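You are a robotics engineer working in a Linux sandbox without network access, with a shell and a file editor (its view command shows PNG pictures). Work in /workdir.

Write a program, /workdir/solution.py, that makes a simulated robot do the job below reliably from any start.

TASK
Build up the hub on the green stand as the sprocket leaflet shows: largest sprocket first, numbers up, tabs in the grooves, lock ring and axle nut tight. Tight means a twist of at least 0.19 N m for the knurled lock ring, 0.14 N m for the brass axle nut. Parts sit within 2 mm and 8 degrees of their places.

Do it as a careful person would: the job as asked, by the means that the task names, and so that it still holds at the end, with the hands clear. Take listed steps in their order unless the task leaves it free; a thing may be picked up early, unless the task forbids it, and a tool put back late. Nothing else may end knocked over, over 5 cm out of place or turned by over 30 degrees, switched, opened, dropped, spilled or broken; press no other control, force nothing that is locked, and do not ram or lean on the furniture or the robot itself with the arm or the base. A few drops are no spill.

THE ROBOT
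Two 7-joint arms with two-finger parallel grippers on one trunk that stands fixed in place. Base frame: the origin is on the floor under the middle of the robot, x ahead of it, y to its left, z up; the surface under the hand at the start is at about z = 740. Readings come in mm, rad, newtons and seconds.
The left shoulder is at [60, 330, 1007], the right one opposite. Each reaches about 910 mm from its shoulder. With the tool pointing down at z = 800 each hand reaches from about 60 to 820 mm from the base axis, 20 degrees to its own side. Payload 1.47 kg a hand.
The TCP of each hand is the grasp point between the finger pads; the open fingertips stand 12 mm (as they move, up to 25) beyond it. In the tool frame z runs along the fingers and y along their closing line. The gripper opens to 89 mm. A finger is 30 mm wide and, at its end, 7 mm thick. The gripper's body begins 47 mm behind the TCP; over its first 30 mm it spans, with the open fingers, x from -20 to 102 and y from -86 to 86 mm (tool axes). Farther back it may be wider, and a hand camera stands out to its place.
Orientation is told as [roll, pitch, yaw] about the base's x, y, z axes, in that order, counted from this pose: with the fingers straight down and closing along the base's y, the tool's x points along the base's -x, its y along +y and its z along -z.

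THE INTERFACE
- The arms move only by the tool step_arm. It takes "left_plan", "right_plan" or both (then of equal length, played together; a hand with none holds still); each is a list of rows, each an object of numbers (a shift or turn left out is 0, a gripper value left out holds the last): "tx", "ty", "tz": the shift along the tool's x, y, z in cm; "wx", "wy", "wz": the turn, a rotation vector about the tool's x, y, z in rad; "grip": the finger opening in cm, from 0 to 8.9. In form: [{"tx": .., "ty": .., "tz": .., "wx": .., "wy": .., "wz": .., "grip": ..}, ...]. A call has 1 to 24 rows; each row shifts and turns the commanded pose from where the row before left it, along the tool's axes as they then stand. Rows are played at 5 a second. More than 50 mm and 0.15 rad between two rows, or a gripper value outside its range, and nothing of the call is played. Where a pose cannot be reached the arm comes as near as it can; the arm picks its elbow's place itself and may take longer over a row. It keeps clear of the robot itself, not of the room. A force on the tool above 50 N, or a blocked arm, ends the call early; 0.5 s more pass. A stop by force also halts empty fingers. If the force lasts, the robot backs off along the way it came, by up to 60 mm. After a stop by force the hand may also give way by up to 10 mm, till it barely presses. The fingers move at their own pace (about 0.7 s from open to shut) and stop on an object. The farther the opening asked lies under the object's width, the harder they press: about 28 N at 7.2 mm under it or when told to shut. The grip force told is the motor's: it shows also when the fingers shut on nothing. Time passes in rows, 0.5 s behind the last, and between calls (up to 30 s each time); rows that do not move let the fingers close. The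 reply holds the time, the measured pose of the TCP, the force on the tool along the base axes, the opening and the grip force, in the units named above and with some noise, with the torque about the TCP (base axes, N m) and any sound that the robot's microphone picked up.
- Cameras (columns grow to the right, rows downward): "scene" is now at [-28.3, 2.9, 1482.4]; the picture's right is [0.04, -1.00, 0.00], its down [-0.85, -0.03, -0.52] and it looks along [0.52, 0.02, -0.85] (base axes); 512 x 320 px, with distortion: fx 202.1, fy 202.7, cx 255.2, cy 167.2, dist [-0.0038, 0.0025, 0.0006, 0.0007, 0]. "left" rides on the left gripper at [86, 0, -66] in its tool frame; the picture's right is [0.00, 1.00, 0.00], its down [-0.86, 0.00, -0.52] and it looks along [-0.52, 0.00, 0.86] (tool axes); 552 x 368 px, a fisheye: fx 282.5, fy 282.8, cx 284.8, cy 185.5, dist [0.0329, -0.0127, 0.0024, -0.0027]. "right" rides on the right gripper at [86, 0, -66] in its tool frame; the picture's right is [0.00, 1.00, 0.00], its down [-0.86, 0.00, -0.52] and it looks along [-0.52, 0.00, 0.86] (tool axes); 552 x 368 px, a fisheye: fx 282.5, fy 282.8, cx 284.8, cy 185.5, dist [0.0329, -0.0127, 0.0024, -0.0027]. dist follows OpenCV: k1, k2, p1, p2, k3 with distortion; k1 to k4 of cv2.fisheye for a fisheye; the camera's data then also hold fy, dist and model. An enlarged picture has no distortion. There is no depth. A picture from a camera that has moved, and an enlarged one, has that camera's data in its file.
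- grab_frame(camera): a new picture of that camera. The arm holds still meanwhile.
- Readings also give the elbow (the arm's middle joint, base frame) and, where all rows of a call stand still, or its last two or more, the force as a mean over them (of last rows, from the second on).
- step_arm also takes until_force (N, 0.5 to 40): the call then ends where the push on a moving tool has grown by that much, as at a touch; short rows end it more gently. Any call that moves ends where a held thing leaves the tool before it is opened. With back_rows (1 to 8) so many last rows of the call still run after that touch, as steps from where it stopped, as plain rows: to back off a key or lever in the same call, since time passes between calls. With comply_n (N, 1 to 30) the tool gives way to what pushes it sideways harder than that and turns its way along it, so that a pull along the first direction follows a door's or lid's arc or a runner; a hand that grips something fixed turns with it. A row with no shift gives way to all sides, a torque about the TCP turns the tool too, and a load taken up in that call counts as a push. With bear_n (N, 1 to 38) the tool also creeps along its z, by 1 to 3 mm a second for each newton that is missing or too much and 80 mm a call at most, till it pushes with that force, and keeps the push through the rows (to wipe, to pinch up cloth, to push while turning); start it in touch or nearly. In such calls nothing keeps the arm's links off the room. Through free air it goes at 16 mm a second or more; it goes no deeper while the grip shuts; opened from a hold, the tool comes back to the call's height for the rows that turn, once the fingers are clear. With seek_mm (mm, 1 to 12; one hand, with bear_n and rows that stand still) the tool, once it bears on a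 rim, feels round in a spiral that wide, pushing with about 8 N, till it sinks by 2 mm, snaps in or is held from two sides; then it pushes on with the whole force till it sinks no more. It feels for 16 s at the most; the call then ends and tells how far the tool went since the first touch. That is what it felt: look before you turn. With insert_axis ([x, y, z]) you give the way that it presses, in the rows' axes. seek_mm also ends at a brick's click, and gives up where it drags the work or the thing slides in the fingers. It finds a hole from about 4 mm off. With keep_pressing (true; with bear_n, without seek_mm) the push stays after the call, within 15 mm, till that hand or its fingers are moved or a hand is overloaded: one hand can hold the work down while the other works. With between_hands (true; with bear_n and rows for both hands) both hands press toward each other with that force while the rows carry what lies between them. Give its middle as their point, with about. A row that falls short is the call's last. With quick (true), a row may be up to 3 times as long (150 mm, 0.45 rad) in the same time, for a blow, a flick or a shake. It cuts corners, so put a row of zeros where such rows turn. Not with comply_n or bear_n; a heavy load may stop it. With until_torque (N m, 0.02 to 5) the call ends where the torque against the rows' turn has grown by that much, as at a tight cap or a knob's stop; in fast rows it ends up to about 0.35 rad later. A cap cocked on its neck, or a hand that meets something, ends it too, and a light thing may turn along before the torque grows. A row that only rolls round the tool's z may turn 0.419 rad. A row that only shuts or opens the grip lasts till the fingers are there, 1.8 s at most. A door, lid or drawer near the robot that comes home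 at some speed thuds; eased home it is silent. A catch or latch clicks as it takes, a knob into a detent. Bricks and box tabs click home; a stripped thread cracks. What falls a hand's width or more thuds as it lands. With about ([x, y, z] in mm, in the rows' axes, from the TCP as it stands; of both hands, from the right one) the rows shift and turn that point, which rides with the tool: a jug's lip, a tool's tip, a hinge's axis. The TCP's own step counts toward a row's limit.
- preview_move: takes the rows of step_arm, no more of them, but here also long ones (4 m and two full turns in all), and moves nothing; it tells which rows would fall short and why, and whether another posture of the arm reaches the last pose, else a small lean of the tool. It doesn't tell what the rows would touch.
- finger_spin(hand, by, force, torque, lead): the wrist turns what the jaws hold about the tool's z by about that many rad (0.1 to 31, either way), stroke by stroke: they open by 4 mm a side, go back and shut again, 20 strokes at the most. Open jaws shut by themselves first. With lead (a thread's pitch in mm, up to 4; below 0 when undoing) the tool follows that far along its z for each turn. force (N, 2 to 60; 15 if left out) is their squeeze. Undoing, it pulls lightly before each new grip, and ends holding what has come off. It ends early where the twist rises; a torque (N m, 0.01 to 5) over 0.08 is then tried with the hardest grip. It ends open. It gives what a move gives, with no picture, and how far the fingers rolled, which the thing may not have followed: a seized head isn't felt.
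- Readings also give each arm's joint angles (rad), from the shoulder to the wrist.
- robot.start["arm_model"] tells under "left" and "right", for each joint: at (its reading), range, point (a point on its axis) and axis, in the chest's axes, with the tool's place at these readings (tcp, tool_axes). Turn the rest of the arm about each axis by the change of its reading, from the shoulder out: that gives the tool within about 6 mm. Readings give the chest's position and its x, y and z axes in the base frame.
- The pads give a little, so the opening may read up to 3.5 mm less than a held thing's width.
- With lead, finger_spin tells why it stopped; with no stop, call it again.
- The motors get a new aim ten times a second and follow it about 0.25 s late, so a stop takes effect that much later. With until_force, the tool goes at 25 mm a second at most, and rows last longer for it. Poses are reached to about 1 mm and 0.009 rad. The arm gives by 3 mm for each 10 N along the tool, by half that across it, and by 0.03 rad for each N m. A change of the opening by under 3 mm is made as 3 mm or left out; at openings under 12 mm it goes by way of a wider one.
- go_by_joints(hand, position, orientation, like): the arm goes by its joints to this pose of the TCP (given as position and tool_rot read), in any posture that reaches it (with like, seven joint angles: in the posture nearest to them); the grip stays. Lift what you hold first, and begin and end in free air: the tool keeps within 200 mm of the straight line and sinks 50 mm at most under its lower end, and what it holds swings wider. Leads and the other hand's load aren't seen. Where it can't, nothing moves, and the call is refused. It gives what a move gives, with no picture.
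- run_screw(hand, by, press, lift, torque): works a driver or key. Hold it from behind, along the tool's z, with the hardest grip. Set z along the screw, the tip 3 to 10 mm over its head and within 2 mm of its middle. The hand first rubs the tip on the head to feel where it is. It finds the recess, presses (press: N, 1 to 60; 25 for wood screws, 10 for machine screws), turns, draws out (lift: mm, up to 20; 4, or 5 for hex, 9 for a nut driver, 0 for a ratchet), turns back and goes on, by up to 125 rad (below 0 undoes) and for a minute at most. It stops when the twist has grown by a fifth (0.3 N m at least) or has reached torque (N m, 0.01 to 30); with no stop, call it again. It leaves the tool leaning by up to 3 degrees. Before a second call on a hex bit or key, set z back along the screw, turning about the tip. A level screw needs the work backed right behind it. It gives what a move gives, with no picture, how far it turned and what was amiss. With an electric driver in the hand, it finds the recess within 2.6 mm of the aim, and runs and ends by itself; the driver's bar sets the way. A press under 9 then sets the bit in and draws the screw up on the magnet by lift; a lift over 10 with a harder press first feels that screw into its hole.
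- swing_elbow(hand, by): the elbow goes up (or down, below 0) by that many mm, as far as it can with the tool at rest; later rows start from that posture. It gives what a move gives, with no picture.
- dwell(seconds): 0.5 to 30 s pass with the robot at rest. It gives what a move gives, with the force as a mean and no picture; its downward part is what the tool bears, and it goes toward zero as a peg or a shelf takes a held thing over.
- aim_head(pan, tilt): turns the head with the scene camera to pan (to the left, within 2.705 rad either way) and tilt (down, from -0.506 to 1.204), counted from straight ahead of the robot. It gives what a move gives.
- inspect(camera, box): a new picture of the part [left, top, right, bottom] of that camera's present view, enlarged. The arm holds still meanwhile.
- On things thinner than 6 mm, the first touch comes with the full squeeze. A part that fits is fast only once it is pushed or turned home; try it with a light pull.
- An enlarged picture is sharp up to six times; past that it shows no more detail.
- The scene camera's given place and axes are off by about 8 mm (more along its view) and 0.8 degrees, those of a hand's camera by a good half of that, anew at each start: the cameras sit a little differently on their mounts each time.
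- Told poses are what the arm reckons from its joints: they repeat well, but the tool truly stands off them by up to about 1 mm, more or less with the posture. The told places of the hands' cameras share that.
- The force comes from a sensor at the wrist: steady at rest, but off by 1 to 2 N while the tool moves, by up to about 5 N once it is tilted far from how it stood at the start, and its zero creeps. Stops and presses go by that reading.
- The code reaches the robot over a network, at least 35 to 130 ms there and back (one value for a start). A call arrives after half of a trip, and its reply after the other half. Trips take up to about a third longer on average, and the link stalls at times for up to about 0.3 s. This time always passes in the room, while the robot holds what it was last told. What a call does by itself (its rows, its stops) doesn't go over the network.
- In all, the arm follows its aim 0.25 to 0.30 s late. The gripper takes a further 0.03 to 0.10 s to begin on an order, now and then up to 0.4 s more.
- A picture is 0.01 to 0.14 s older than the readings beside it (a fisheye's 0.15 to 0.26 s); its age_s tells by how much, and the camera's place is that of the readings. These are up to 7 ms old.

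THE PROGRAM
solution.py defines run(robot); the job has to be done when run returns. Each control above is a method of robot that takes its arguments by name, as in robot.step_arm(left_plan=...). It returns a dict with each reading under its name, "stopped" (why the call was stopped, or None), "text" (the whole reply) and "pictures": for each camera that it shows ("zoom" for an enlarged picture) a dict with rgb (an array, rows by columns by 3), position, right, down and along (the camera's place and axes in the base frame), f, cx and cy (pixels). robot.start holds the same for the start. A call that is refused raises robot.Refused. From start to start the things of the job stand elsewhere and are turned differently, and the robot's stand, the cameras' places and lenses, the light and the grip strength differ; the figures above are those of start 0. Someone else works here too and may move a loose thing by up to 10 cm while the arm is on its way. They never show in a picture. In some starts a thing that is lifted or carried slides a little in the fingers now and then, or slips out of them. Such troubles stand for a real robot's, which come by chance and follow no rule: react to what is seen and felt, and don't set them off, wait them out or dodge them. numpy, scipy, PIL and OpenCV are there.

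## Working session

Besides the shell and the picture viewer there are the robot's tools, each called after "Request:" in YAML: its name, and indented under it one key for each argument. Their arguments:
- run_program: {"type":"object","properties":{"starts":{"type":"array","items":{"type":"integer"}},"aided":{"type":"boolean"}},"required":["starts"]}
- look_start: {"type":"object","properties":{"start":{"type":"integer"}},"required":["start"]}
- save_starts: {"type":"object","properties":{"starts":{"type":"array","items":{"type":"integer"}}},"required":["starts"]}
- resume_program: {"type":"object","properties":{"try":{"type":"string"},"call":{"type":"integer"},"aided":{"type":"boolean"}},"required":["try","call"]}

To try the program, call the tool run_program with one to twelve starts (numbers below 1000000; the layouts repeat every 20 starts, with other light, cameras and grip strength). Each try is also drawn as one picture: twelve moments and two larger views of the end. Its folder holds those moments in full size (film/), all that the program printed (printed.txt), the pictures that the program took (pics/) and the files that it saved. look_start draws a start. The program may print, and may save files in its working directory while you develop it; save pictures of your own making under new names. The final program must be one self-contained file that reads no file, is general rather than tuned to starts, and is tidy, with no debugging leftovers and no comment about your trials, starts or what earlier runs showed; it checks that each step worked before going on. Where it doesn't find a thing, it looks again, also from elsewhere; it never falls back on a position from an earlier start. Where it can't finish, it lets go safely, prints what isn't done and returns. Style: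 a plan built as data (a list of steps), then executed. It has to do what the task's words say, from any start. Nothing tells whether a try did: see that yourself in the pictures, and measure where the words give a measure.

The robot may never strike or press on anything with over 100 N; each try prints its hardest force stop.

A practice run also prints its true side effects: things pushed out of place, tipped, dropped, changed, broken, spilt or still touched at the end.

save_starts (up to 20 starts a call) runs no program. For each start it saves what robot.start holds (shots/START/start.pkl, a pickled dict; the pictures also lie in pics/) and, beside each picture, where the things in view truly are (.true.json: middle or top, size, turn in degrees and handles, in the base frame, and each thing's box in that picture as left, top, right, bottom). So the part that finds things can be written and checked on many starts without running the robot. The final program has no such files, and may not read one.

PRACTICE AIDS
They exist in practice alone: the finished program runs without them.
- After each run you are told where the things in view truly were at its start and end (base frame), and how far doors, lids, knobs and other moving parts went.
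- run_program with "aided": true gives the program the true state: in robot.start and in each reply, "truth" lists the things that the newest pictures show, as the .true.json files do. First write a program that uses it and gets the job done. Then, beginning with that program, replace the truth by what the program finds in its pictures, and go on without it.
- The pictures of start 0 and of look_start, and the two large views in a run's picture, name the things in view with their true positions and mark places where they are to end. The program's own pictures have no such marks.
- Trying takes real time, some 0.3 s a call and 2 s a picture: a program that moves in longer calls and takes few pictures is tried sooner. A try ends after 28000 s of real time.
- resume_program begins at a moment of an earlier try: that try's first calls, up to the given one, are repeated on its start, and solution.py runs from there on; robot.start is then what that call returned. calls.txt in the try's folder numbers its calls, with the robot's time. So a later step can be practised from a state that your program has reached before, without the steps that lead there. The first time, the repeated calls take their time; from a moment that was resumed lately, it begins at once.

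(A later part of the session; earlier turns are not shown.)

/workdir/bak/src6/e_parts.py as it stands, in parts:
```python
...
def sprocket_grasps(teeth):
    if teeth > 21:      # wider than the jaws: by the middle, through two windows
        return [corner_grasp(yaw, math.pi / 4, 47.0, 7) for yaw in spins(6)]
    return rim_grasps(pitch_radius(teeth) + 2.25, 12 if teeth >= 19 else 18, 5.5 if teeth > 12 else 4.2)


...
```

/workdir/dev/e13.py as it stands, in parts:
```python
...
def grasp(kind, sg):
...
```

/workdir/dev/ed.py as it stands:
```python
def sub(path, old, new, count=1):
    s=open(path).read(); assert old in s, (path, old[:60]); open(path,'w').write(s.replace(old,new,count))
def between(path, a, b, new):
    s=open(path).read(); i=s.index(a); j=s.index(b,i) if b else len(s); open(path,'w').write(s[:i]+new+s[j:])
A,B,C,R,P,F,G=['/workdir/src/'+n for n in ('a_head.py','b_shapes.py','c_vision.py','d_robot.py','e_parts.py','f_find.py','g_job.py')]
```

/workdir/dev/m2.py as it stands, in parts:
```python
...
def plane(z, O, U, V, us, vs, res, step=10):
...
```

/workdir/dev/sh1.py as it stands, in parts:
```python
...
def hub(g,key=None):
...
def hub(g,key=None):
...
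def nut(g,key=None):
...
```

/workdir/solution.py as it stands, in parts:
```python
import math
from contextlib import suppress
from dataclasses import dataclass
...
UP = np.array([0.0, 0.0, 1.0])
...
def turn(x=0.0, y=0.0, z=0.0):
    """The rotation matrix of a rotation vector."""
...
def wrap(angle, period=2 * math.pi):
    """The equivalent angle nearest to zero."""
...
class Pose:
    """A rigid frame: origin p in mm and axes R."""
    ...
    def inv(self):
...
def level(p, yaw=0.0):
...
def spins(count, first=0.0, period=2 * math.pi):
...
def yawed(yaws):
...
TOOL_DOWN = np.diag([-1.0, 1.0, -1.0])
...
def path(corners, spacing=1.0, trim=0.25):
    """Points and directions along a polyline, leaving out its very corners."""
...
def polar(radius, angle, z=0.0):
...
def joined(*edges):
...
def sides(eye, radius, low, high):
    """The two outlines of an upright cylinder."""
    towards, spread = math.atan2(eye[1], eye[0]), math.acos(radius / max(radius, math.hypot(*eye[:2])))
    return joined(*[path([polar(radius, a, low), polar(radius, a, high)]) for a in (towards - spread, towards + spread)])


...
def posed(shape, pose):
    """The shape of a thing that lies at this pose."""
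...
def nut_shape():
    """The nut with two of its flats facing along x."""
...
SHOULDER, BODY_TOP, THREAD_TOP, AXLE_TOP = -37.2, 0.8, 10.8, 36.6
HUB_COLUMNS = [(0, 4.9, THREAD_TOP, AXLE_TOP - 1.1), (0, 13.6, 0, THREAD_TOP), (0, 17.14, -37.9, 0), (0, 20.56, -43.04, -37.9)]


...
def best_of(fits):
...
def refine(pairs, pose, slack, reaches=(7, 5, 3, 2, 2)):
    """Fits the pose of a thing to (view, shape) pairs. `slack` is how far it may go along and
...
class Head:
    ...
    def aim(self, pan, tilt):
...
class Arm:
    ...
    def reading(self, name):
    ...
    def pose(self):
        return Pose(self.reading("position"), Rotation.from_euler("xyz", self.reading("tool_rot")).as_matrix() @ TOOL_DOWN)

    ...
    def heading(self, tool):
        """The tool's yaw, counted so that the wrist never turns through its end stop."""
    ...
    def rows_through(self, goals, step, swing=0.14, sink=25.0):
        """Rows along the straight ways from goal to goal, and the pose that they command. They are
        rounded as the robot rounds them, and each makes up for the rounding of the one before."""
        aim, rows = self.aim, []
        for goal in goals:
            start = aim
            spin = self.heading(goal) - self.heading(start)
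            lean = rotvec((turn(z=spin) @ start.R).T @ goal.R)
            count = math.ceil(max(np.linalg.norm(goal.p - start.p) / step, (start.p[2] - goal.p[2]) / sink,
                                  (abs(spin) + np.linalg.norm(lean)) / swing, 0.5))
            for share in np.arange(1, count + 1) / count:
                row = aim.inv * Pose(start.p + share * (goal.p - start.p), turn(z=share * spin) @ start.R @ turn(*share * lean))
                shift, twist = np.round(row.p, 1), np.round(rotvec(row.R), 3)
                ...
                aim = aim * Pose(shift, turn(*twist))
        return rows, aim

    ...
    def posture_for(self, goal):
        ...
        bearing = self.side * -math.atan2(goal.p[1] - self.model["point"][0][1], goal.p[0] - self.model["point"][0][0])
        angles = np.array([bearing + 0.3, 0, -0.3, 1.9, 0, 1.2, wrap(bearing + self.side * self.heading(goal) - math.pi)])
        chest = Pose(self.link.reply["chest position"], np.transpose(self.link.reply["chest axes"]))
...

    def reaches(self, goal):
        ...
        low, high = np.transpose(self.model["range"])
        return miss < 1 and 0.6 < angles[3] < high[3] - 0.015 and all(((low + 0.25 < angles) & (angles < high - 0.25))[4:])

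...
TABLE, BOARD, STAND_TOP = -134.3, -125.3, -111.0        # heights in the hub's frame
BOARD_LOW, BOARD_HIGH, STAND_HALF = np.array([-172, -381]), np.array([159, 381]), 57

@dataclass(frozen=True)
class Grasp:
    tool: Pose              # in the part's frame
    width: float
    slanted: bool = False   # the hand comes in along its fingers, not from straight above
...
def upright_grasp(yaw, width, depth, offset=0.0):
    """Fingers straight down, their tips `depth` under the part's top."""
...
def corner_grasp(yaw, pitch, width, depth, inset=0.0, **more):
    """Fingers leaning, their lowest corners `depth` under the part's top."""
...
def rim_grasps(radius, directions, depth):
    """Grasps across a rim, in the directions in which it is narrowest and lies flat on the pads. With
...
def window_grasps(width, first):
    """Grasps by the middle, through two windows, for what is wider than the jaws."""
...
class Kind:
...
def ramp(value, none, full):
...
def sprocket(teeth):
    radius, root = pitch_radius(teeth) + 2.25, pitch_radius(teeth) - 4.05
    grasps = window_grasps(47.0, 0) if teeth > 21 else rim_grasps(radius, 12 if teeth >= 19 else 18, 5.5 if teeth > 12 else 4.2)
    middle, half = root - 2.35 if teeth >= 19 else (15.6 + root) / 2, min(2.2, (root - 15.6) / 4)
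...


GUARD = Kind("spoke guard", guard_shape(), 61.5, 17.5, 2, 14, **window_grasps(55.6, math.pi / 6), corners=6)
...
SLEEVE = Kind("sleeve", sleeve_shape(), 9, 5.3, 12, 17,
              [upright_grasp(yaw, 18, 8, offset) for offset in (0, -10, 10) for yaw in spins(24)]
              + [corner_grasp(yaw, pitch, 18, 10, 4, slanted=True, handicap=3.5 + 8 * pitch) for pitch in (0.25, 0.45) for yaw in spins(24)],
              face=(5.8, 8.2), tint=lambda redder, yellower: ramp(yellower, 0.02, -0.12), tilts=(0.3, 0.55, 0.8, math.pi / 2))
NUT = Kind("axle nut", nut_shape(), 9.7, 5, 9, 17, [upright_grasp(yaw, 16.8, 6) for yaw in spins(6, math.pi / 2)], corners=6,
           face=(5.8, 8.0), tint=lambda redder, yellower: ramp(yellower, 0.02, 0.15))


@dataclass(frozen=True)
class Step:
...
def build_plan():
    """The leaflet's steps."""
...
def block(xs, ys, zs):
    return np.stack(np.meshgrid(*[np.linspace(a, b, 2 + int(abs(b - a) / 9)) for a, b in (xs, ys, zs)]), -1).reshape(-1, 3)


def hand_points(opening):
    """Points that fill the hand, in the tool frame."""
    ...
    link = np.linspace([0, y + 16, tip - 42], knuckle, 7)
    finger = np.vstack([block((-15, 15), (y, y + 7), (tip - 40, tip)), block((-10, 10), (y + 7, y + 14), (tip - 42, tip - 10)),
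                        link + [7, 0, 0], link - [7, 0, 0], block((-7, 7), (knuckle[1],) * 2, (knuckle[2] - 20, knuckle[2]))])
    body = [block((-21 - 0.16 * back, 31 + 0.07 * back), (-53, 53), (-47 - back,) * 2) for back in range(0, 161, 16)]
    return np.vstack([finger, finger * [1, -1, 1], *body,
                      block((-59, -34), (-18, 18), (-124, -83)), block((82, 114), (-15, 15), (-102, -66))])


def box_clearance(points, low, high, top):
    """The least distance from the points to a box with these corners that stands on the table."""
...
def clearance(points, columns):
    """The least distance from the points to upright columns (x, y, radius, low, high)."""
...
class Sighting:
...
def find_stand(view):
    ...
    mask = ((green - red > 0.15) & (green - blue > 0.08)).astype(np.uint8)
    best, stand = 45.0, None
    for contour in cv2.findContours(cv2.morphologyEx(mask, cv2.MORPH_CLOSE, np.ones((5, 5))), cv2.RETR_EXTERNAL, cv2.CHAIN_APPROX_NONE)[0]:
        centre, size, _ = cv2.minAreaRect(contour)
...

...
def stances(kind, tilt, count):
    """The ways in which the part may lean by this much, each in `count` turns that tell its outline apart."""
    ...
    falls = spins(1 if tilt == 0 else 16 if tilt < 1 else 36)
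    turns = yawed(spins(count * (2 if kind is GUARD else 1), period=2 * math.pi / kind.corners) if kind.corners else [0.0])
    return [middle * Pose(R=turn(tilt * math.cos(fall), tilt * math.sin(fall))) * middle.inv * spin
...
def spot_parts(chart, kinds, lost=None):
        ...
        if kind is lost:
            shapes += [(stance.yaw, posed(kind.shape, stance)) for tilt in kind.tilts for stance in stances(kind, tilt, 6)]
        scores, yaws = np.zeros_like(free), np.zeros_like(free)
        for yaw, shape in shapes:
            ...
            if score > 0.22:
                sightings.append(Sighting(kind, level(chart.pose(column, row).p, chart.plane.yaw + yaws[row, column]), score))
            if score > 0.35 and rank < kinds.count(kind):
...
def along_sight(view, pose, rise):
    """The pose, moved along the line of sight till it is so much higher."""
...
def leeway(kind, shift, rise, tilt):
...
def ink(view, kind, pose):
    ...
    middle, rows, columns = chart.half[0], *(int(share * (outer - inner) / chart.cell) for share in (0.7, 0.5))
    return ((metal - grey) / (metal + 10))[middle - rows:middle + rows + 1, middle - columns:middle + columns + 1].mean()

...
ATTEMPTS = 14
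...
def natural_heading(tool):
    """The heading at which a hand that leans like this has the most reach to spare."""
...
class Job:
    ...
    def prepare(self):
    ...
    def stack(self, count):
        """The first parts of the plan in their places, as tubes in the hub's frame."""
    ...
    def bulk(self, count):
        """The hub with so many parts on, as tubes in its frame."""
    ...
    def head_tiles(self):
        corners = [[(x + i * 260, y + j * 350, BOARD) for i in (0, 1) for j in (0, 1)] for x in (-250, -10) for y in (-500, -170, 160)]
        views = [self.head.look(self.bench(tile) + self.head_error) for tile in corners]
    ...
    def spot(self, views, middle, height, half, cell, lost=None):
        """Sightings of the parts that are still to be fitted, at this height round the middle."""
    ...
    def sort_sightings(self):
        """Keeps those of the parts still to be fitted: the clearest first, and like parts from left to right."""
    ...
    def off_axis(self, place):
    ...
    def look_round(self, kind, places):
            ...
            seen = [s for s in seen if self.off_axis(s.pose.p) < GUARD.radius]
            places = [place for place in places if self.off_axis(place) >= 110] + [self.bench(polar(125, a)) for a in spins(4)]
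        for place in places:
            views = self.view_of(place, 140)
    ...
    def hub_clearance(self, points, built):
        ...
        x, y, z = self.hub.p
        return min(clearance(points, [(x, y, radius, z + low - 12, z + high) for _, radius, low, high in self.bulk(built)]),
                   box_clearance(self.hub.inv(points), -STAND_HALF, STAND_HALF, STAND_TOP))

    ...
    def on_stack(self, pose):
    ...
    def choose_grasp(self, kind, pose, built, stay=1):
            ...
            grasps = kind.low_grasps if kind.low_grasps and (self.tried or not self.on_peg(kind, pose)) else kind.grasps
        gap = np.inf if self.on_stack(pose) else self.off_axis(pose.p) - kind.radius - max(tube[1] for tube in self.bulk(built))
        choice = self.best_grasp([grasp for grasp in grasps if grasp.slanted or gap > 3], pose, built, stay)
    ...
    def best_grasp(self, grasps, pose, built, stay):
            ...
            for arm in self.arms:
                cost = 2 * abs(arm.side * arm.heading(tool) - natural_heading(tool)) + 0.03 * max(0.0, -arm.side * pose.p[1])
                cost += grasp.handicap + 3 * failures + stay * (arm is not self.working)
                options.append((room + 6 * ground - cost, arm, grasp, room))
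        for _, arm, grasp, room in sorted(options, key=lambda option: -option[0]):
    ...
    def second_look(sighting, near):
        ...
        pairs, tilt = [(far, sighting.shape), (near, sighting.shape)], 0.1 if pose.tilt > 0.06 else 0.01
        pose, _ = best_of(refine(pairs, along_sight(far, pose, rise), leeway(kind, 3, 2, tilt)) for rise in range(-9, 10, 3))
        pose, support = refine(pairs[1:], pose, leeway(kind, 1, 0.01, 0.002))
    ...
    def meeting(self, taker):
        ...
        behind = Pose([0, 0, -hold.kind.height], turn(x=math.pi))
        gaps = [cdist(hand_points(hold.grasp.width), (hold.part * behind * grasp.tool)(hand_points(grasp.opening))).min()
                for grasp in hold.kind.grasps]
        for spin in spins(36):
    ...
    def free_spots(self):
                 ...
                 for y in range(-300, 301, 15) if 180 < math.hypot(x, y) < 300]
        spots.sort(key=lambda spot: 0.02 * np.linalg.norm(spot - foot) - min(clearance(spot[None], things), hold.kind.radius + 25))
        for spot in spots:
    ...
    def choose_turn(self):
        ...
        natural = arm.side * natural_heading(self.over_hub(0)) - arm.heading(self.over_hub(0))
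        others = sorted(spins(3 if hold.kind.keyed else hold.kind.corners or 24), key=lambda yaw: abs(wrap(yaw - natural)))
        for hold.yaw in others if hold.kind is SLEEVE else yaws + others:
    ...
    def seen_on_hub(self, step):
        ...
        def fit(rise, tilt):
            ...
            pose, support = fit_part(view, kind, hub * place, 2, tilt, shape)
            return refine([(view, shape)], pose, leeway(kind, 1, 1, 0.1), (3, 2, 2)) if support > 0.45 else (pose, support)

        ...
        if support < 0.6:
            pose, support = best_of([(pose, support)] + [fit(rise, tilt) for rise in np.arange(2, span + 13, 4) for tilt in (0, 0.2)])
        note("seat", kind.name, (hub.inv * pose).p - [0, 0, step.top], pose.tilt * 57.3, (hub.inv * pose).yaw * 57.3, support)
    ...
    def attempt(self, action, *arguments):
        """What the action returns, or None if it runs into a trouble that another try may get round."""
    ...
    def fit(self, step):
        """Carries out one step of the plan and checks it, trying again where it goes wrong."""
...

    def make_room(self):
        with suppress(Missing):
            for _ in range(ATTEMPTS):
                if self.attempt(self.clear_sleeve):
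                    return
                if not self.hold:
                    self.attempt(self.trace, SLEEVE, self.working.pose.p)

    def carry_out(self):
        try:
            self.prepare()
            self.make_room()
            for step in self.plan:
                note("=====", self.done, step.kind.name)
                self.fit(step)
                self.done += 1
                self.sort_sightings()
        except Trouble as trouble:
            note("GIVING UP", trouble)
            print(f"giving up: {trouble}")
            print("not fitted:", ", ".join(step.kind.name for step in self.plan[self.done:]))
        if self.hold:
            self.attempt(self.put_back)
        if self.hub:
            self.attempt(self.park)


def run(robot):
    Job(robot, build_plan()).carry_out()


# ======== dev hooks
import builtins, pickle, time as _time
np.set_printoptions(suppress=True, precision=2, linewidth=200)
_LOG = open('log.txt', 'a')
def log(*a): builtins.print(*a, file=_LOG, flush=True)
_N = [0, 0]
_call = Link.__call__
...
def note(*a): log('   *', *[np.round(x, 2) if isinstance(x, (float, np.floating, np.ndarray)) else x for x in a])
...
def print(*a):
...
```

```bash
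cd /workdir; python3 - <<'EOF'
exec(open('/workdir/dev/ed.py').read())
sub(A, 'import math\n', '''"""Builds up the hub: guard, sprockets and spacers, lock ring, sleeve and axle nut.

The plan is a list of steps (`build_plan`). For each one the robot finds the part by fitting its
outline to camera pictures, takes it, lines it up over the hub, feels it onto the shaft, screws it
tight where it has a thread, and looks whether it is home before it goes on.
Lengths are in mm and angles in rad.
"""
import math
''')
sub(B, '''    return joined(*[path([polar(radius, a, low), polar(radius, a, high)]) for a in (towards - spread, towards + spread)])''',
'''    angles = towards - spread, towards + spread
    return joined(*[path([polar(radius, a, low), polar(radius, a, high)]) for a in angles])''')
sub(B, '''HUB_COLUMNS = [(0, 4.9, THREAD_TOP, AXLE_TOP - 1.1), (0, 13.6, 0, THREAD_TOP), (0, 17.14, -37.9, 0), (0, 20.56, -43.04, -37.9)]''',
'''HUB_COLUMNS = [(0, 4.9, THREAD_TOP, AXLE_TOP - 1.1), (0, 13.6, 0, THREAD_TOP),
               (0, 17.14, -37.9, 0), (0, 20.56, -43.04, -37.9)]''')
sub(R, '''        return Pose(self.reading("position"), Rotation.from_euler("xyz", self.reading("tool_rot")).as_matrix() @ TOOL_DOWN)''',
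'''        turned = Rotation.from_euler("xyz", self.reading("tool_rot")).as_matrix()
        return Pose(self.reading("position"), turned @ TOOL_DOWN)''')
sub(R, '''                row = aim.inv * Pose(start.p + share * (goal.p - start.p), turn(z=share * spin) @ start.R @ turn(*share * lean))''',
'''                axes = turn(z=share * spin) @ start.R @ turn(*share * lean)
                row = aim.inv * Pose(start.p + share * (goal.p - start.p), axes)''')
sub(R, '''        angles = np.array([bearing + 0.3, 0, -0.3, 1.9, 0, 1.2, wrap(bearing + self.side * self.heading(goal) - math.pi)])''',
'''        roll = wrap(bearing + self.side * self.heading(goal) - math.pi)
        angles = np.array([bearing + 0.3, 0, -0.3, 1.9, 0, 1.2, roll])''')
sub(R, '''        return miss < 1 and 0.6 < angles[3] < high[3] - 0.015 and all(((low + 0.25 < angles) & (angles < high - 0.25))[4:])''',
'''        free = (low + 0.25 < angles) & (angles < high - 0.25)
        return miss < 1 and 0.6 < angles[3] < high[3] - 0.015 and all(free[4:])''')
sub(P, '''    grasps = window_grasps(47.0, 0) if teeth > 21 else rim_grasps(radius, 12 if teeth >= 19 else 18, 5.5 if teeth > 12 else 4.2)''',
'''    if teeth > 21:
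        grasps = window_grasps(47.0, 0)
    else:
        grasps = rim_grasps(radius, 12 if teeth >= 19 else 18, 5.5 if teeth > 12 else 4.2)''')
between(P, '''              + [corner_grasp(yaw, pitch, 18, 10, 4, slanted''', '''

@dataclass(frozen=True)
class Step''', '''              + [corner_grasp(yaw, pitch, 18, 10, 4, slanted=True, handicap=3.5 + 8 * pitch)
                 for pitch in (0.25, 0.45) for yaw in spins(24)],
              face=(5.8, 8.2), tint=lambda redder, yellower: ramp(yellower, 0.02, -0.12),
              tilts=(0.3, 0.55, 0.8, math.pi / 2))
NUT = Kind("axle nut", nut_shape(), 9.7, 5, 9, 17, [upright_grasp(yaw, 16.8, 6) for yaw in spins(6, math.pi / 2)],
           corners=6, face=(5.8, 8.0), tint=lambda redder, yellower: ramp(yellower, 0.02, 0.15))
''')
sub(P, '''    return np.stack(np.meshgrid(*[np.linspace(a, b, 2 + int(abs(b - a) / 9)) for a, b in (xs, ys, zs)]), -1).reshape(-1, 3)''',
'''    ticks = [np.linspace(a, b, 2 + int(abs(b - a) / 9)) for a, b in (xs, ys, zs)]
    return np.stack(np.meshgrid(*ticks), -1).reshape(-1, 3)''')
between(P, '''    finger = np.vstack([block((-15, 15), (y, y + 7)''', '''    body = [block''', '''    finger = np.vstack([block((-15, 15), (y, y + 7), (tip - 40, tip)),
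                        block((-10, 10), (y + 7, y + 14), (tip - 42, tip - 10)), link + [7, 0, 0], link - [7, 0, 0],
                        block((-7, 7), (knuckle[1],) * 2, (knuckle[2] - 20, knuckle[2]))])
''')
sub(F, '''    best, stand = 45.0, None
    for contour in cv2.findContours(cv2.morphologyEx(mask, cv2.MORPH_CLOSE, np.ones((5, 5))), cv2.RETR_EXTERNAL, cv2.CHAIN_APPROX_NONE)[0]:''',
'''    mask = cv2.morphologyEx(mask, cv2.MORPH_CLOSE, np.ones((5, 5)))
    best, stand = 45.0, None
    for contour in cv2.findContours(mask, cv2.RETR_EXTERNAL, cv2.CHAIN_APPROX_NONE)[0]:''')
sub(F, '''    turns = yawed(spins(count * (2 if kind is GUARD else 1), period=2 * math.pi / kind.corners) if kind.corners else [0.0])''',
'''    count *= 2 if kind is GUARD else 1
    turns = yawed(spins(count, period=2 * math.pi / kind.corners) if kind.corners else [0.0])''')
sub(F, '''            shapes += [(stance.yaw, posed(kind.shape, stance)) for tilt in kind.tilts for stance in stances(kind, tilt, 6)]''',
'''            shapes += [(stance.yaw, posed(kind.shape, stance))
                       for tilt in kind.tilts for stance in stances(kind, tilt, 6)]''')
sub(F, '''                sightings.append(Sighting(kind, level(chart.pose(column, row).p, chart.plane.yaw + yaws[row, column]), score))''',
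'''                pose = level(chart.pose(column, row).p, chart.plane.yaw + yaws[row, column])
                sightings.append(Sighting(kind, pose, score))''')
sub(F, '''    return ((metal - grey) / (metal + 10))[middle - rows:middle + rows + 1, middle - columns:middle + columns + 1].mean()''',
'''    dark = (metal - grey) / (metal + 10)
    return dark[middle - rows:middle + rows + 1, middle - columns:middle + columns + 1].mean()''')
sub(G, '''        corners = [[(x + i * 260, y + j * 350, BOARD) for i in (0, 1) for j in (0, 1)] for x in (-250, -10) for y in (-500, -170, 160)]''',
'''        """Enlarged views from the head that together cover the board."""
        corners = [[(x + i * 260, y + j * 350, BOARD) for i in (0, 1) for j in (0, 1)]
                   for x in (-250, -10) for y in (-500, -170, 160)]''')
sub(G, '''            places = [place for place in places if self.off_axis(place) >= 110] + [self.bench(polar(125, a)) for a in spins(4)]''',
'''            places = [place for place in places if self.off_axis(place) >= 110]
            places += [self.bench(polar(125, angle)) for angle in spins(4)]''')
sub(G, '''        return min(clearance(points, [(x, y, radius, z + low - 12, z + high) for _, radius, low, high in self.bulk(built)]),
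                   box_clearance(self.hub.inv(points), -STAND_HALF, STAND_HALF, STAND_TOP))''',
'''        columns = [(x, y, radius, z + low - 12, z + high) for _, radius, low, high in self.bulk(built)]
        return min(clearance(points, columns), box_clearance(self.hub.inv(points), -STAND_HALF, STAND_HALF, STAND_TOP))''')
sub(G, '''        gap = np.inf if self.on_stack(pose) else self.off_axis(pose.p) - kind.radius - max(tube[1] for tube in self.bulk(built))''',
'''        overhang = max(radius for _, radius, _, _ in self.bulk(built))
        gap = np.inf if self.on_stack(pose) else self.off_axis(pose.p) - kind.radius - overhang''')
sub(G, '''                cost = 2 * abs(arm.side * arm.heading(tool) - natural_heading(tool)) + 0.03 * max(0.0, -arm.side * pose.p[1])
''', '''                cost = 2 * abs(arm.side * arm.heading(tool) - natural_heading(tool))
                cost += 0.03 * max(0.0, -arm.side * pose.p[1])
''')
sub(G, '''        pose, _ = best_of(refine(pairs, along_sight(far, pose, rise), leeway(kind, 3, 2, tilt)) for rise in range(-9, 10, 3))''',
'''        starts = [along_sight(far, pose, rise) for rise in range(-9, 10, 3)]
        pose, _ = best_of(refine(pairs, start, leeway(kind, 3, 2, tilt)) for start in starts)''')
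sub(G, '''        gaps = [cdist(hand_points(hold.grasp.width), (hold.part * behind * grasp.tool)(hand_points(grasp.opening))).min()
''', '''        holding = hand_points(hold.grasp.width)
        gaps = [cdist(holding, (hold.part * behind * grasp.tool)(hand_points(grasp.opening))).min()
''')
sub(G, '''        spots.sort(key=lambda spot: 0.02 * np.linalg.norm(spot - foot) - min(clearance(spot[None], things), hold.kind.radius + 25))''',
'''        ample = hold.kind.radius + 25
        spots.sort(key=lambda spot: 0.02 * np.linalg.norm(spot - foot) - min(clearance(spot[None], things), ample))''')
sub(G, '''        others = sorted(spins(3 if hold.kind.keyed else hold.kind.corners or 24), key=lambda yaw: abs(wrap(yaw - natural)))''',
'''        count = 3 if hold.kind.keyed else hold.kind.corners or 24
        others = sorted(spins(count), key=lambda yaw: abs(wrap(yaw - natural)))''')
sub(G, '''            return refine([(view, shape)], pose, leeway(kind, 1, 1, 0.1), (3, 2, 2)) if support > 0.45 else (pose, support)''',
'''            if support <= 0.45:
                return pose, support
            return refine([(view, shape)], pose, leeway(kind, 1, 1, 0.1), (3, 2, 2))''')
sub(G, '''            pose, support = best_of([(pose, support)] + [fit(rise, tilt) for rise in np.arange(2, span + 13, 4) for tilt in (0, 0.2)])''',
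'''            higher = [fit(rise, tilt) for rise in np.arange(2, span + 13, 4) for tilt in (0, 0.2)]
            pose, support = best_of([(pose, support)] + higher)''')
between(G, '''    def make_room(self):''', None, '''    def make_room(self):
        """Sees to it that the sleeve can still be reached once the sprockets are on."""
        with suppress(Missing):
            for _ in range(ATTEMPTS):
                if self.attempt(self.clear_sleeve):
                    return
                if not self.hold:
                    self.attempt(self.trace, SLEEVE, self.working.pose.p)

    def withdraw(self):
        """Sets down whatever is still held and takes the hand out of the way."""
        with suppress(Trouble):
            if self.hold:
                self.attempt(self.put_back)
            if self.hub:
                self.attempt(self.park)

    def carry_out(self):
        try:
            self.prepare()
            self.make_room()
            for step in self.plan:
                note("=====", self.done, step.kind.name)
                self.fit(step)
                self.done += 1
                self.sort_sightings()
            print("the hub is built up, with the lock ring and the axle nut tight")
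        except Trouble as trouble:
            note("GIVING UP", trouble)
            print(f"giving up: {trouble}")
            print("not fitted:", ", ".join(step.kind.name for step in self.plan[self.done:]))
        self.withdraw()


def run(robot):
    Job(robot, build_plan()).carry_out()
''')
EOF
cat > dev/final.sh <<'EOF'
cd /workdir; cat src/[a-z]_*.py | grep -v "^ *note(" > solution.py; python3 -m py_compile solution.py
EOF
sh dev/final.sh; wc solution.py; awk 'length>120' solution.py; grep -n "note\|log(\|open(" solution.py; python3 - <<'EOF'
import ast,collections
src=open('/workdir/solution.py').read(); t=ast.parse(src)
names=collections.Counter()
for n in ast.walk(t):
    if isinstance(n,ast.Name) and isinstance(n.ctx,ast.Load): names[n.id]+=1
    if isinstance(n,ast.Attribute) and isinstance(n.ctx,ast.Load): names[n.attr]+=1
for n in ast.walk(t):
    if isinstance(n,(ast.FunctionDef,ast.ClassDef)) and not names[n.name] and not n.name.startswith('__'): print('unused def',n.name)
    if isinstance(n,(ast.Import,ast.ImportFrom)):
        for a in n.names:
            if not names[a.asname or a.name]: print('unused import',a.name)
    if isinstance(n,ast.Attribute) and isinstance(n.ctx,ast.Store) and not names[n.attr]: print('unused attr',n.attr)
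    if isinstance(n,ast.FunctionDef):
        loads={m.id for m in ast.walk(n) if isinstance(m,ast.Name) and isinstance(m.ctx,ast.Load)}
        for m in ast.walk(n):
            if isinstance(m,ast.Name) and isinstance(m.ctx,ast.Store) and m.id not in loads and m.id!='_': print('unused local',n.name,m.id)
        for a in n.args.args:
            if a.arg not in loads and a.arg!='self': print('unused arg',n.name,a.arg)
for n in t.body:
    if isinstance(n,ast.Assign):
        for m in ast.walk(n):
            if isinstance(m,ast.Name) and isinstance(m.ctx,ast.Store) and not names[m.id]: print('unused global',m.id)
# undefined names
import builtins, symtable
g={}; exec(src,g)
def walk(tab):
    for s in tab.get_symbols():
        if s.is_global() and s.is_referenced() and s.get_name() not in g and not hasattr(builtins,s.get_name()): print('undefined',tab.get_name(),s.get_name())
    for c in tab.get_children(): walk(c)
walk(symtable.symtable(src,'s','exec'))
EOF
grep -n -B3 "^# -----" solution.py | head -80
```

```text
 1848 11144 90456 solution.py
858:    red, green, blue = np.log(cv2.GaussianBlur(chart.rgb, (0, 0), 1.0) + 12).transpose(2, 0, 1)
891:    tone = np.log(chart.rgb + 12)
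1006:    cost = 5 * np.log(1 + (spots ** 2).sum(1) / 1.2) - 2 * np.log(1 - 0.8 * np.exp(-(apart / 0.35) ** 2)).sum(1)
1739:        A part that sits badly on the hub is noted, so that it is picked up again."""
unused def run
undefined top teeth
undefined top offset
undefined top yaw
undefined top pitch
undefined top self
20-UP = np.array([0.0, 0.0, 1.0])
21-
22-
23:# ---------------------------------------------------------------- frames
--
100-    return math.sqrt(55 ** 2 - (opening / 2 - 9) ** 2) - 30.04
101-
102-
103:# ---------------------------------------------------------------- shapes
--
264-                  repeated(joined(groove, land), 3, math.pi))
265-    return unhidden(lambda eye: joined(body, sides(eye, 17.1, -37.6, 0), hub_top_shape(eye)), HUB_COLUMNS)
266-
267:# ---------------------------------------------------------------- seeing
--
428-    return best[0].inv * CAMERA_MOUNT, best[1]
429-
430-
431:# ---------------------------------------------------------------- the robot
--
657-        self.mount = mean_pose(good)
658-
659-
660:# ---------------------------------------------------------------- the parts and how to hold them
--
799-                   Step(NUT, AXLE_TOP, THREAD_TOP + SLEEVE.height, torque=0.2)]
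800-
801-
802:# ---------------------------------------------------------------- room for the hand
--
834-    return float((outside + inside).min(initial=np.inf))
835-
836-
837:# ---------------------------------------------------------------- finding the parts
--
990-    return back
991-
992-
993:# ---------------------------------------------------------------- the job
```

```bash
cd /workdir; printf '\n' | cat - src/c_vision.py > /tmp/c && cp /tmp/c src/c_vision.py; sh dev/final.sh; sed -n 262,270p solution.py; cp solution.py bak/final1.py; ls runs | tail -3; ls runs/$(ls runs | tail -1)
```

```text
    land = arc(17.1, 0, half, 2 * math.pi / 3 - half)
    body = joined(arc(28.93, -43), repeated((hole[0] + [24.4, 0, 0], hole[1]), 18, math.pi / 2), arc(20.56, -37.6),
                  repeated(joined(groove, land), 3, math.pi))
    return unhidden(lambda eye: joined(body, sides(eye, 17.1, -37.6, 0), hub_top_shape(eye)), HUB_COLUMNS)


# ---------------------------------------------------------------- seeing

class View:
043_start205
043_start208
043_start211
calls.txt
film
film.png
h003.pkl
h004.pkl
h005.pkl
h006.pkl
h007.pkl
h008.pkl
h009.pkl
log.txt
pics
printed.txt
solution.py
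v020.pkl
v023.pkl
v036.pkl
v041.pkl
v044.pkl
v047.pkl
v051.pkl
v059.pkl
v060.pkl
v067.pkl
v070.pkl
v074.pkl
v082.pkl
v083.pkl
v090.pkl
v093.pkl
v097.pkl
v105.pkl
v106.pkl
v114.pkl
v119.pkl
v123.pkl
v131.pkl
v132.pkl
v142.pkl
v147.pkl
v151.pkl
v159.pkl
v160.pkl
v167.pkl
v170.pkl
v174.pkl
v182.pkl
v183.pkl
v190.pkl
v193.pkl
v197.pkl
v205.pkl
v206.pkl
v215.pkl
v220.pkl
v224.pkl
v232.pkl
v233.pkl
v241.pkl
v247.pkl
v250.pkl
v254.pkl
v262.pkl
v263.pkl
v270.pkl
v275.pkl
v279.pkl
v287.pkl
v288.pkl
v295.pkl
v300.pkl
v304.pkl
v312.pkl
v313.pkl
v325.pkl
v326.pkl
v343.pkl
v347.pkl
v355.pkl
v356.pkl
v363.pkl
v366.pkl
v370.pkl
v378.pkl
v379.pkl
v390.pkl
v393.pkl
v397.pkl
v405.pkl
v406.pkl
v417.pkl
v420.pkl
v424.pkl
v432.pkl
v433.pkl
v441.pkl
v446.pkl
v449.pkl
v453.pkl
v461.pkl
v462.pkl
v468.pkl
v471.pkl
v475.pkl
v483.pkl
v484.pkl
v495.pkl
v498.pkl
v502.pkl
v510.pkl
v511.pkl
v519.pkl
v522.pkl
v526.pkl
v534.pkl
v535.pkl
v544.pkl
v547.pkl
v551.pkl
v559.pkl
v560.pkl
v574.pkl
v581.pkl
```

Request:
run_program:
  starts: [304,306,312,313,315,317]

```text
start 304: the program ran to its end; ended at 1280 s after 586 calls; force stops 0; side effects: none; picture: runs/044_start304/film.png
truly, at the start (base frame, mm): spoke guard middle [618.0, 370.0, 762.0], turned -90.0 degrees; twenty-eight-tooth sprocket middle [622.0, 220.0, 762.0], turned -90.0 degrees; spacer ring middle [402.0, 282.0, 760.0], turned -90.0 degrees; twenty-four-tooth sprocket middle [625.0, -240.0, 762.0], turned -90.0 degrees; spacer ring middle [408.0, 212.0, 760.0], turned -90.0 degrees; twenty-one-tooth sprocket middle [460.0, 365.0, 762.0], turned -90.0 degrees; spacer ring middle [408.0, 142.0, 760.0], turned -90.0 degrees; nineteen-tooth sprocket middle [635.0, -110.0, 762.0], turned -90.0 degrees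; spacer ring middle [408.0, -22.0, 760.0], turned -90.0 degrees; seventeen-tooth sprocket middle [495.0, 239.0, 762.0], turned -90.0 degrees; spacer ring middle [415.0, -90.0, 760.0], turned -90.0 degrees; fifteen-tooth sprocket middle [535.0, -91.0, 762.0], turned -90.0 degrees; spacer ring middle [418.0, -158.0, 760.0], turned -90.0 degrees; thirteen-tooth sprocket middle [412.0, 59.0, 762.0], turned -90.0 degrees; spacer ring middle [430.0, -226.0, 760.0], turned -90.0 degrees; twelve-tooth sprocket middle [518.0, -186.0, 762.0], turned -90.0 degrees
truly, at the end (base frame, mm): spoke guard middle [535.0, 60.0, 838.0], turned -90.0 degrees; twenty-eight-tooth sprocket middle [535.0, 60.0, 840.0], turned -90.0 degrees; spacer ring middle [535.0, 60.0, 842.0], turned -90.0 degrees; twenty-four-tooth sprocket middle [535.0, 60.0, 845.0], turned -90.0 degrees; spacer ring middle [535.0, 60.0, 847.0], turned -89.0 degrees; twenty-one-tooth sprocket middle [535.0, 60.0, 850.0], turned -90.0 degrees; spacer ring middle [535.0, 60.0, 852.0], turned -90.0 degrees; nineteen-tooth sprocket middle [535.0, 60.0, 855.0], turned -90.0 degrees; spacer ring middle [535.0, 60.0, 857.0], turned -90.0 degrees; seventeen-tooth sprocket middle [535.0, 59.0, 859.0], turned -89.0 degrees; spacer ring middle [535.0, 59.0, 862.0], turned -89.0 degrees; fifteen-tooth sprocket middle [535.0, 59.0, 864.0], turned -89.0 degrees; spacer ring middle [535.0, 59.0, 867.0], turned -89.0 degrees; thirteen-tooth sprocket middle [535.0, 59.0, 869.0], turned -90.0 degrees; spacer ring middle [535.0, 59.0, 872.0], turned -89.0 degrees; twelve-tooth sprocket middle [535.0, 59.0, 874.0], turned -90.0 degrees
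the hub is built up, with the lock ring and the axle nut tight

start 306: the program ran to its end; ended at 1226 s after 545 calls; force stops 0; side effects: none; picture: runs/044_start306/film.png
truly, at the start (base frame, mm): spoke guard middle [568.0, 220.0, 762.0], turned -90.0 degrees; twenty-eight-tooth sprocket middle [572.0, 70.0, 762.0], turned -90.0 degrees; spacer ring middle [352.0, 131.0, 760.0], turned -90.0 degrees; twenty-four-tooth sprocket middle [575.0, -390.0, 762.0], turned -90.0 degrees; spacer ring middle [358.0, 61.0, 760.0], turned -90.0 degrees; twenty-one-tooth sprocket middle [410.0, 215.0, 762.0], turned -90.0 degrees; spacer ring middle [358.0, -9.0, 760.0], turned -90.0 degrees; nineteen-tooth sprocket middle [585.0, -260.0, 762.0], turned -90.0 degrees; spacer ring middle [358.0, -173.0, 760.0], turned -90.0 degrees; seventeen-tooth sprocket middle [445.0, 89.0, 762.0], turned -90.0 degrees; spacer ring middle [365.0, -240.0, 760.0], turned -90.0 degrees; fifteen-tooth sprocket middle [485.0, -241.0, 762.0], turned -90.0 degrees; spacer ring middle [368.0, -308.0, 760.0], turned -90.0 degrees; thirteen-tooth sprocket middle [362.0, -91.0, 762.0], turned -90.0 degrees; spacer ring middle [380.0, -376.0, 760.0], turned -90.0 degrees; twelve-tooth sprocket middle [468.0, -336.0, 762.0], turned -90.0 degrees
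truly, at the end (base frame, mm): spoke guard middle [485.0, -90.0, 838.0], turned -90.0 degrees; twenty-eight-tooth sprocket middle [485.0, -90.0, 840.0], turned -90.0 degrees; spacer ring middle [485.0, -91.0, 842.0], turned -89.0 degrees; twenty-four-tooth sprocket middle [485.0, -90.0, 845.0], turned -91.0 degrees; spacer ring middle [485.0, -90.0, 847.0], turned -90.0 degrees; twenty-one-tooth sprocket middle [485.0, -90.0, 850.0], turned -90.0 degrees; spacer ring middle [485.0, -91.0, 852.0], turned -90.0 degrees; nineteen-tooth sprocket middle [485.0, -90.0, 855.0], turned -90.0 degrees; spacer ring middle [485.0, -91.0, 857.0], turned -90.0 degrees; seventeen-tooth sprocket middle [485.0, -91.0, 859.0], turned -89.0 degrees; spacer ring middle [485.0, -91.0, 862.0], turned -90.0 degrees; fifteen-tooth sprocket middle [485.0, -91.0, 864.0], turned -90.0 degrees; spacer ring middle [485.0, -91.0, 867.0], turned -90.0 degrees; thirteen-tooth sprocket middle [485.0, -91.0, 869.0], turned -90.0 degrees; spacer ring middle [485.0, -90.0, 872.0], turned -90.0 degrees; twelve-tooth sprocket middle [485.0, -91.0, 874.0], turned -90.0 degrees
trying again: the sleeve is no longer where it was
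the hub is built up, with the lock ring and the axle nut tight

start 312: the program ran to its end; ended at 1127 s after 511 calls; force stops 0; side effects: none; picture: runs/044_start312/film.png
truly, at the start (base frame, mm): spoke guard middle [618.0, 220.0, 762.0], turned -90.0 degrees; twenty-eight-tooth sprocket middle [622.0, 70.0, 762.0], turned -90.0 degrees; spacer ring middle [402.0, 131.0, 760.0], turned -90.0 degrees; twenty-four-tooth sprocket middle [625.0, -390.0, 762.0], turned -90.0 degrees; spacer ring middle [408.0, 61.0, 760.0], turned -90.0 degrees; twenty-one-tooth sprocket middle [460.0, 215.0, 762.0], turned -90.0 degrees; spacer ring middle [408.0, -9.0, 760.0], turned -90.0 degrees; nineteen-tooth sprocket middle [635.0, -260.0, 762.0], turned -90.0 degrees; spacer ring middle [408.0, -173.0, 760.0], turned -90.0 degrees; seventeen-tooth sprocket middle [495.0, 89.0, 762.0], turned -90.0 degrees; spacer ring middle [415.0, -241.0, 760.0], turned -90.0 degrees; fifteen-tooth sprocket middle [535.0, -241.0, 762.0], turned -90.0 degrees; spacer ring middle [418.0, -309.0, 760.0], turned -90.0 degrees; thirteen-tooth sprocket middle [412.0, -91.0, 762.0], turned -90.0 degrees; spacer ring middle [430.0, -377.0, 760.0], turned -90.0 degrees; twelve-tooth sprocket middle [518.0, -336.0, 762.0], turned -90.0 degrees
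truly, at the end (base frame, mm): spoke guard middle [535.0, -90.0, 838.0], turned -90.0 degrees; twenty-eight-tooth sprocket middle [535.0, -90.0, 840.0], turned -90.0 degrees; spacer ring middle [535.0, -90.0, 842.0], turned -90.0 degrees; twenty-four-tooth sprocket middle [535.0, -90.0, 845.0], turned -90.0 degrees; spacer ring middle [535.0, -91.0, 847.0], turned -90.0 degrees; twenty-one-tooth sprocket middle [535.0, -90.0, 850.0], turned -90.0 degrees; spacer ring middle [535.0, -90.0, 852.0], turned -90.0 degrees; nineteen-tooth sprocket middle [535.0, -90.0, 855.0], turned -90.0 degrees; spacer ring middle [535.0, -90.0, 857.0], turned -90.0 degrees; seventeen-tooth sprocket middle [535.0, -91.0, 859.0], turned -90.0 degrees; spacer ring middle [535.0, -90.0, 862.0], turned -90.0 degrees; fifteen-tooth sprocket middle [535.0, -91.0, 864.0], turned -90.0 degrees; spacer ring middle [535.0, -91.0, 867.0], turned -90.0 degrees; thirteen-tooth sprocket middle [535.0, -91.0, 869.0], turned -90.0 degrees; spacer ring middle [535.0, -91.0, 872.0], turned -92.0 degrees; twelve-tooth sprocket middle [535.0, -91.0, 874.0], turned -90.0 degrees
the hub is built up, with the lock ring and the axle nut tight

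start 313: the program ran to its end; ended at 1360 s after 640 calls; force stops 0; side effects: none; picture: runs/044_start313/film.png
truly, at the start (base frame, mm): spoke guard middle [468.0, 320.0, 762.0], turned -90.0 degrees; twenty-eight-tooth sprocket middle [472.0, 170.0, 762.0], turned -90.0 degrees; spacer ring middle [252.0, 231.0, 760.0], turned -90.0 degrees; twenty-four-tooth sprocket middle [475.0, -290.0, 762.0], turned -90.0 degrees; spacer ring middle [258.0, 161.0, 760.0], turned -90.0 degrees; twenty-one-tooth sprocket middle [310.0, 315.0, 762.0], turned -90.0 degrees; spacer ring middle [258.0, 91.0, 760.0], turned -90.0 degrees; nineteen-tooth sprocket middle [485.0, -160.0, 762.0], turned -90.0 degrees; spacer ring middle [258.0, -73.0, 760.0], turned -90.0 degrees; seventeen-tooth sprocket middle [345.0, 189.0, 762.0], turned -90.0 degrees; spacer ring middle [265.0, -141.0, 760.0], turned -90.0 degrees; fifteen-tooth sprocket middle [385.0, -141.0, 762.0], turned -90.0 degrees; spacer ring middle [268.0, -209.0, 760.0], turned -90.0 degrees; thirteen-tooth sprocket middle [262.0, 9.0, 762.0], turned -90.0 degrees; spacer ring middle [280.0, -277.0, 760.0], turned -90.0 degrees; twelve-tooth sprocket middle [368.0, -236.0, 762.0], turned -90.0 degrees
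truly, at the end (base frame, mm): spoke guard middle [385.0, 10.0, 838.0], turned -91.0 degrees; twenty-eight-tooth sprocket middle [385.0, 10.0, 840.0], turned -90.0 degrees; spacer ring middle [385.0, 9.0, 842.0], turned -94.0 degrees; twenty-four-tooth sprocket middle [385.0, 10.0, 845.0], turned -90.0 degrees; spacer ring middle [385.0, 10.0, 847.0], turned -94.0 degrees; twenty-one-tooth sprocket middle [385.0, 10.0, 850.0], turned -90.0 degrees; spacer ring middle [385.0, 9.0, 852.0], turned -88.0 degrees; nineteen-tooth sprocket middle [385.0, 10.0, 855.0], turned -90.0 degrees; spacer ring middle [385.0, 9.0, 857.0], turned -90.0 degrees; seventeen-tooth sprocket middle [386.0, 11.0, 859.0], turned 30.0 degrees; spacer ring middle [386.0, 9.0, 862.0], turned -92.0 degrees; fifteen-tooth sprocket middle [385.0, 9.0, 864.0], turned -90.0 degrees; spacer ring middle [385.0, 9.0, 867.0], turned -90.0 degrees; thirteen-tooth sprocket middle [385.0, 9.0, 869.0], turned -90.0 degrees; spacer ring middle [385.0, 9.0, 872.0], turned -90.0 degrees; twelve-tooth sprocket middle [385.0, 9.0, 874.0], turned -90.0 degrees
trying again: the fingers did not close on the spacer ring as they should
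trying again: the number of the 17-tooth sprocket is not seen
the hub is built up, with the lock ring and the axle nut tight

start 315: the program ran to its end; ended at 1093 s after 509 calls; force stops 0; side effects: none; picture: runs/044_start315/film.png
truly, at the start (base frame, mm): spoke guard middle [618.0, 270.0, 762.0], turned -90.0 degrees; twenty-eight-tooth sprocket middle [622.0, 120.0, 762.0], turned -90.0 degrees; spacer ring middle [402.0, 182.0, 760.0], turned -90.0 degrees; twenty-four-tooth sprocket middle [625.0, -340.0, 762.0], turned -90.0 degrees; spacer ring middle [408.0, 112.0, 760.0], turned -90.0 degrees; twenty-one-tooth sprocket middle [460.0, 265.0, 762.0], turned -90.0 degrees; spacer ring middle [408.0, 42.0, 760.0], turned -90.0 degrees; nineteen-tooth sprocket middle [635.0, -210.0, 762.0], turned -90.0 degrees; spacer ring middle [408.0, -122.0, 760.0], turned -90.0 degrees; seventeen-tooth sprocket middle [495.0, 139.0, 762.0], turned -90.0 degrees; spacer ring middle [415.0, -190.0, 760.0], turned -90.0 degrees; fifteen-tooth sprocket middle [535.0, -191.0, 762.0], turned -90.0 degrees; spacer ring middle [418.0, -258.0, 760.0], turned -90.0 degrees; thirteen-tooth sprocket middle [412.0, -41.0, 762.0], turned -90.0 degrees; spacer ring middle [430.0, -326.0, 760.0], turned -90.0 degrees; twelve-tooth sprocket middle [518.0, -286.0, 762.0], turned -90.0 degrees
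truly, at the end (base frame, mm): spoke guard middle [535.0, -40.0, 838.0], turned -90.0 degrees; twenty-eight-tooth sprocket middle [535.0, -40.0, 840.0], turned -90.0 degrees; spacer ring middle [535.0, -41.0, 842.0], turned -90.0 degrees; twenty-four-tooth sprocket middle [535.0, -40.0, 845.0], turned -90.0 degrees; spacer ring middle [535.0, -40.0, 847.0], turned -90.0 degrees; twenty-one-tooth sprocket middle [535.0, -40.0, 850.0], turned -90.0 degrees; spacer ring middle [535.0, -40.0, 852.0], turned -90.0 degrees; nineteen-tooth sprocket middle [535.0, -40.0, 855.0], turned -90.0 degrees; spacer ring middle [535.0, -40.0, 857.0], turned -90.0 degrees; seventeen-tooth sprocket middle [535.0, -41.0, 859.0], turned -90.0 degrees; spacer ring middle [535.0, -41.0, 862.0], turned -89.0 degrees; fifteen-tooth sprocket middle [535.0, -41.0, 864.0], turned -89.0 degrees; spacer ring middle [535.0, -41.0, 867.0], turned -89.0 degrees; thirteen-tooth sprocket middle [535.0, -41.0, 869.0], turned -89.0 degrees; spacer ring middle [535.0, -41.0, 872.0], turned -89.0 degrees; twelve-tooth sprocket middle [535.0, -41.0, 874.0], turned -89.0 degrees
the hub is built up, with the lock ring and the axle nut tight

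start 317: the program ran to its end; ended at 1160 s after 554 calls; force stops 0; side effects: none; picture: runs/044_start317/film.png
truly, at the start (base frame, mm): spoke guard middle [468.0, 270.0, 762.0], turned -90.0 degrees; twenty-eight-tooth sprocket middle [472.0, 120.0, 762.0], turned -90.0 degrees; spacer ring middle [252.0, 181.0, 760.0], turned -90.0 degrees; twenty-four-tooth sprocket middle [475.0, -340.0, 762.0], turned -90.0 degrees; spacer ring middle [258.0, 111.0, 760.0], turned -90.0 degrees; twenty-one-tooth sprocket middle [310.0, 265.0, 762.0], turned -90.0 degrees; spacer ring middle [258.0, 41.0, 760.0], turned -90.0 degrees; nineteen-tooth sprocket middle [485.0, -210.0, 762.0], turned -90.0 degrees; spacer ring middle [258.0, -123.0, 760.0], turned -90.0 degrees; seventeen-tooth sprocket middle [345.0, 139.0, 762.0], turned -90.0 degrees; spacer ring middle [265.0, -191.0, 760.0], turned -90.0 degrees; fifteen-tooth sprocket middle [385.0, -191.0, 762.0], turned -90.0 degrees; spacer ring middle [268.0, -259.0, 760.0], turned -90.0 degrees; thirteen-tooth sprocket middle [262.0, -41.0, 762.0], turned -90.0 degrees; spacer ring middle [280.0, -327.0, 760.0], turned -90.0 degrees; twelve-tooth sprocket middle [368.0, -286.0, 762.0], turned -90.0 degrees
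truly, at the end (base frame, mm): spoke guard middle [385.0, -40.0, 838.0], turned -90.0 degrees; twenty-eight-tooth sprocket middle [385.0, -40.0, 840.0], turned -90.0 degrees; spacer ring middle [385.0, -40.0, 842.0], turned -90.0 degrees; twenty-four-tooth sprocket middle [385.0, -40.0, 845.0], turned -90.0 degrees; spacer ring middle [385.0, -40.0, 847.0], turned -90.0 degrees; twenty-one-tooth sprocket middle [385.0, -40.0, 850.0], turned -90.0 degrees; spacer ring middle [385.0, -40.0, 852.0], turned -90.0 degrees; nineteen-tooth sprocket middle [385.0, -40.0, 855.0], turned -90.0 degrees; spacer ring middle [385.0, -40.0, 857.0], turned -90.0 degrees; seventeen-tooth sprocket middle [385.0, -41.0, 859.0], turned -91.0 degrees; spacer ring middle [385.0, -40.0, 862.0], turned -91.0 degrees; fifteen-tooth sprocket middle [385.0, -40.0, 864.0], turned -91.0 degrees; spacer ring middle [385.0, -40.0, 867.0], turned -90.0 degrees; thirteen-tooth sprocket middle [385.0, -41.0, 869.0], turned -90.0 degrees; spacer ring middle [385.0, -41.0, 872.0], turned -91.0 degrees; twelve-tooth sprocket middle [385.0, -40.0, 874.0], turned -90.0 degrees
the hub is built up, with the lock ring and the axle nut tight
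```

```bash
cd /workdir; ls runs/044_start313; ls runs/044_start313/pics | wc -l; ls runs/044_start313/pics | head; grep -n "finger_spin" runs/044_start3*/calls.txt | cut -c1-330; sed -n 1,12p runs/044_start313/calls.txt | cut -c1-250
```

```text
calls.txt
film
film.png
pics
printed.txt
solution.py
262
000_left.json
000_left.png
000_right.json
000_right.png
000_scene.json
000_scene.png
003_zoom.json
003_zoom.png
004_zoom.json
004_zoom.png
runs/044_start304/calls.txt:521:521 1031.9 s finger_spin
runs/044_start304/calls.txt:577:577 1197.8 s finger_spin
runs/044_start304/calls.txt:580:580 1270.3 s finger_spin
runs/044_start306/calls.txt:465:465 927.1 s finger_spin
runs/044_start306/calls.txt:533:533 1138.2 s finger_spin
runs/044_start306/calls.txt:536:536 1202.5 s finger_spin
runs/044_start306/calls.txt:539:539 1218.0 s finger_spin
runs/044_start312/calls.txt:450:450 879.7 s finger_spin
runs/044_start312/calls.txt:502:502 1036.5 s finger_spin
runs/044_start312/calls.txt:505:505 1117.6 s finger_spin
runs/044_start313/calls.txt:566:566 1103.9 s finger_spin
runs/044_start313/calls.txt:628:628 1272.3 s finger_spin
runs/044_start313/calls.txt:631:631 1336.0 s finger_spin
runs/044_start313/calls.txt:634:634 1351.6 s finger_spin
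runs/044_start315/calls.txt:448:448 864.9 s finger_spin
runs/044_start315/calls.txt:500:500 1012.9 s finger_spin
runs/044_start315/calls.txt:503:503 1084.0 s finger_spin
runs/044_start317/calls.txt:482:482 905.6 s finger_spin
runs/044_start317/calls.txt:542:542 1073.5 s finger_spin
runs/044_start317/calls.txt:545:545 1137.0 s finger_spin
runs/044_start317/calls.txt:548:548 1151.7 s finger_spin
1 2.5 s go_by_joints
2 4.8 s go_by_joints
3 4.9 s inspect
4 5.1 s inspect
5 5.2 s inspect
6 5.4 s inspect
7 5.5 s inspect
8 5.6 s inspect
9 5.8 s inspect
10 5.9 s preview_move
11 9.5 s step_arm
12 11.3 s step_arm
```

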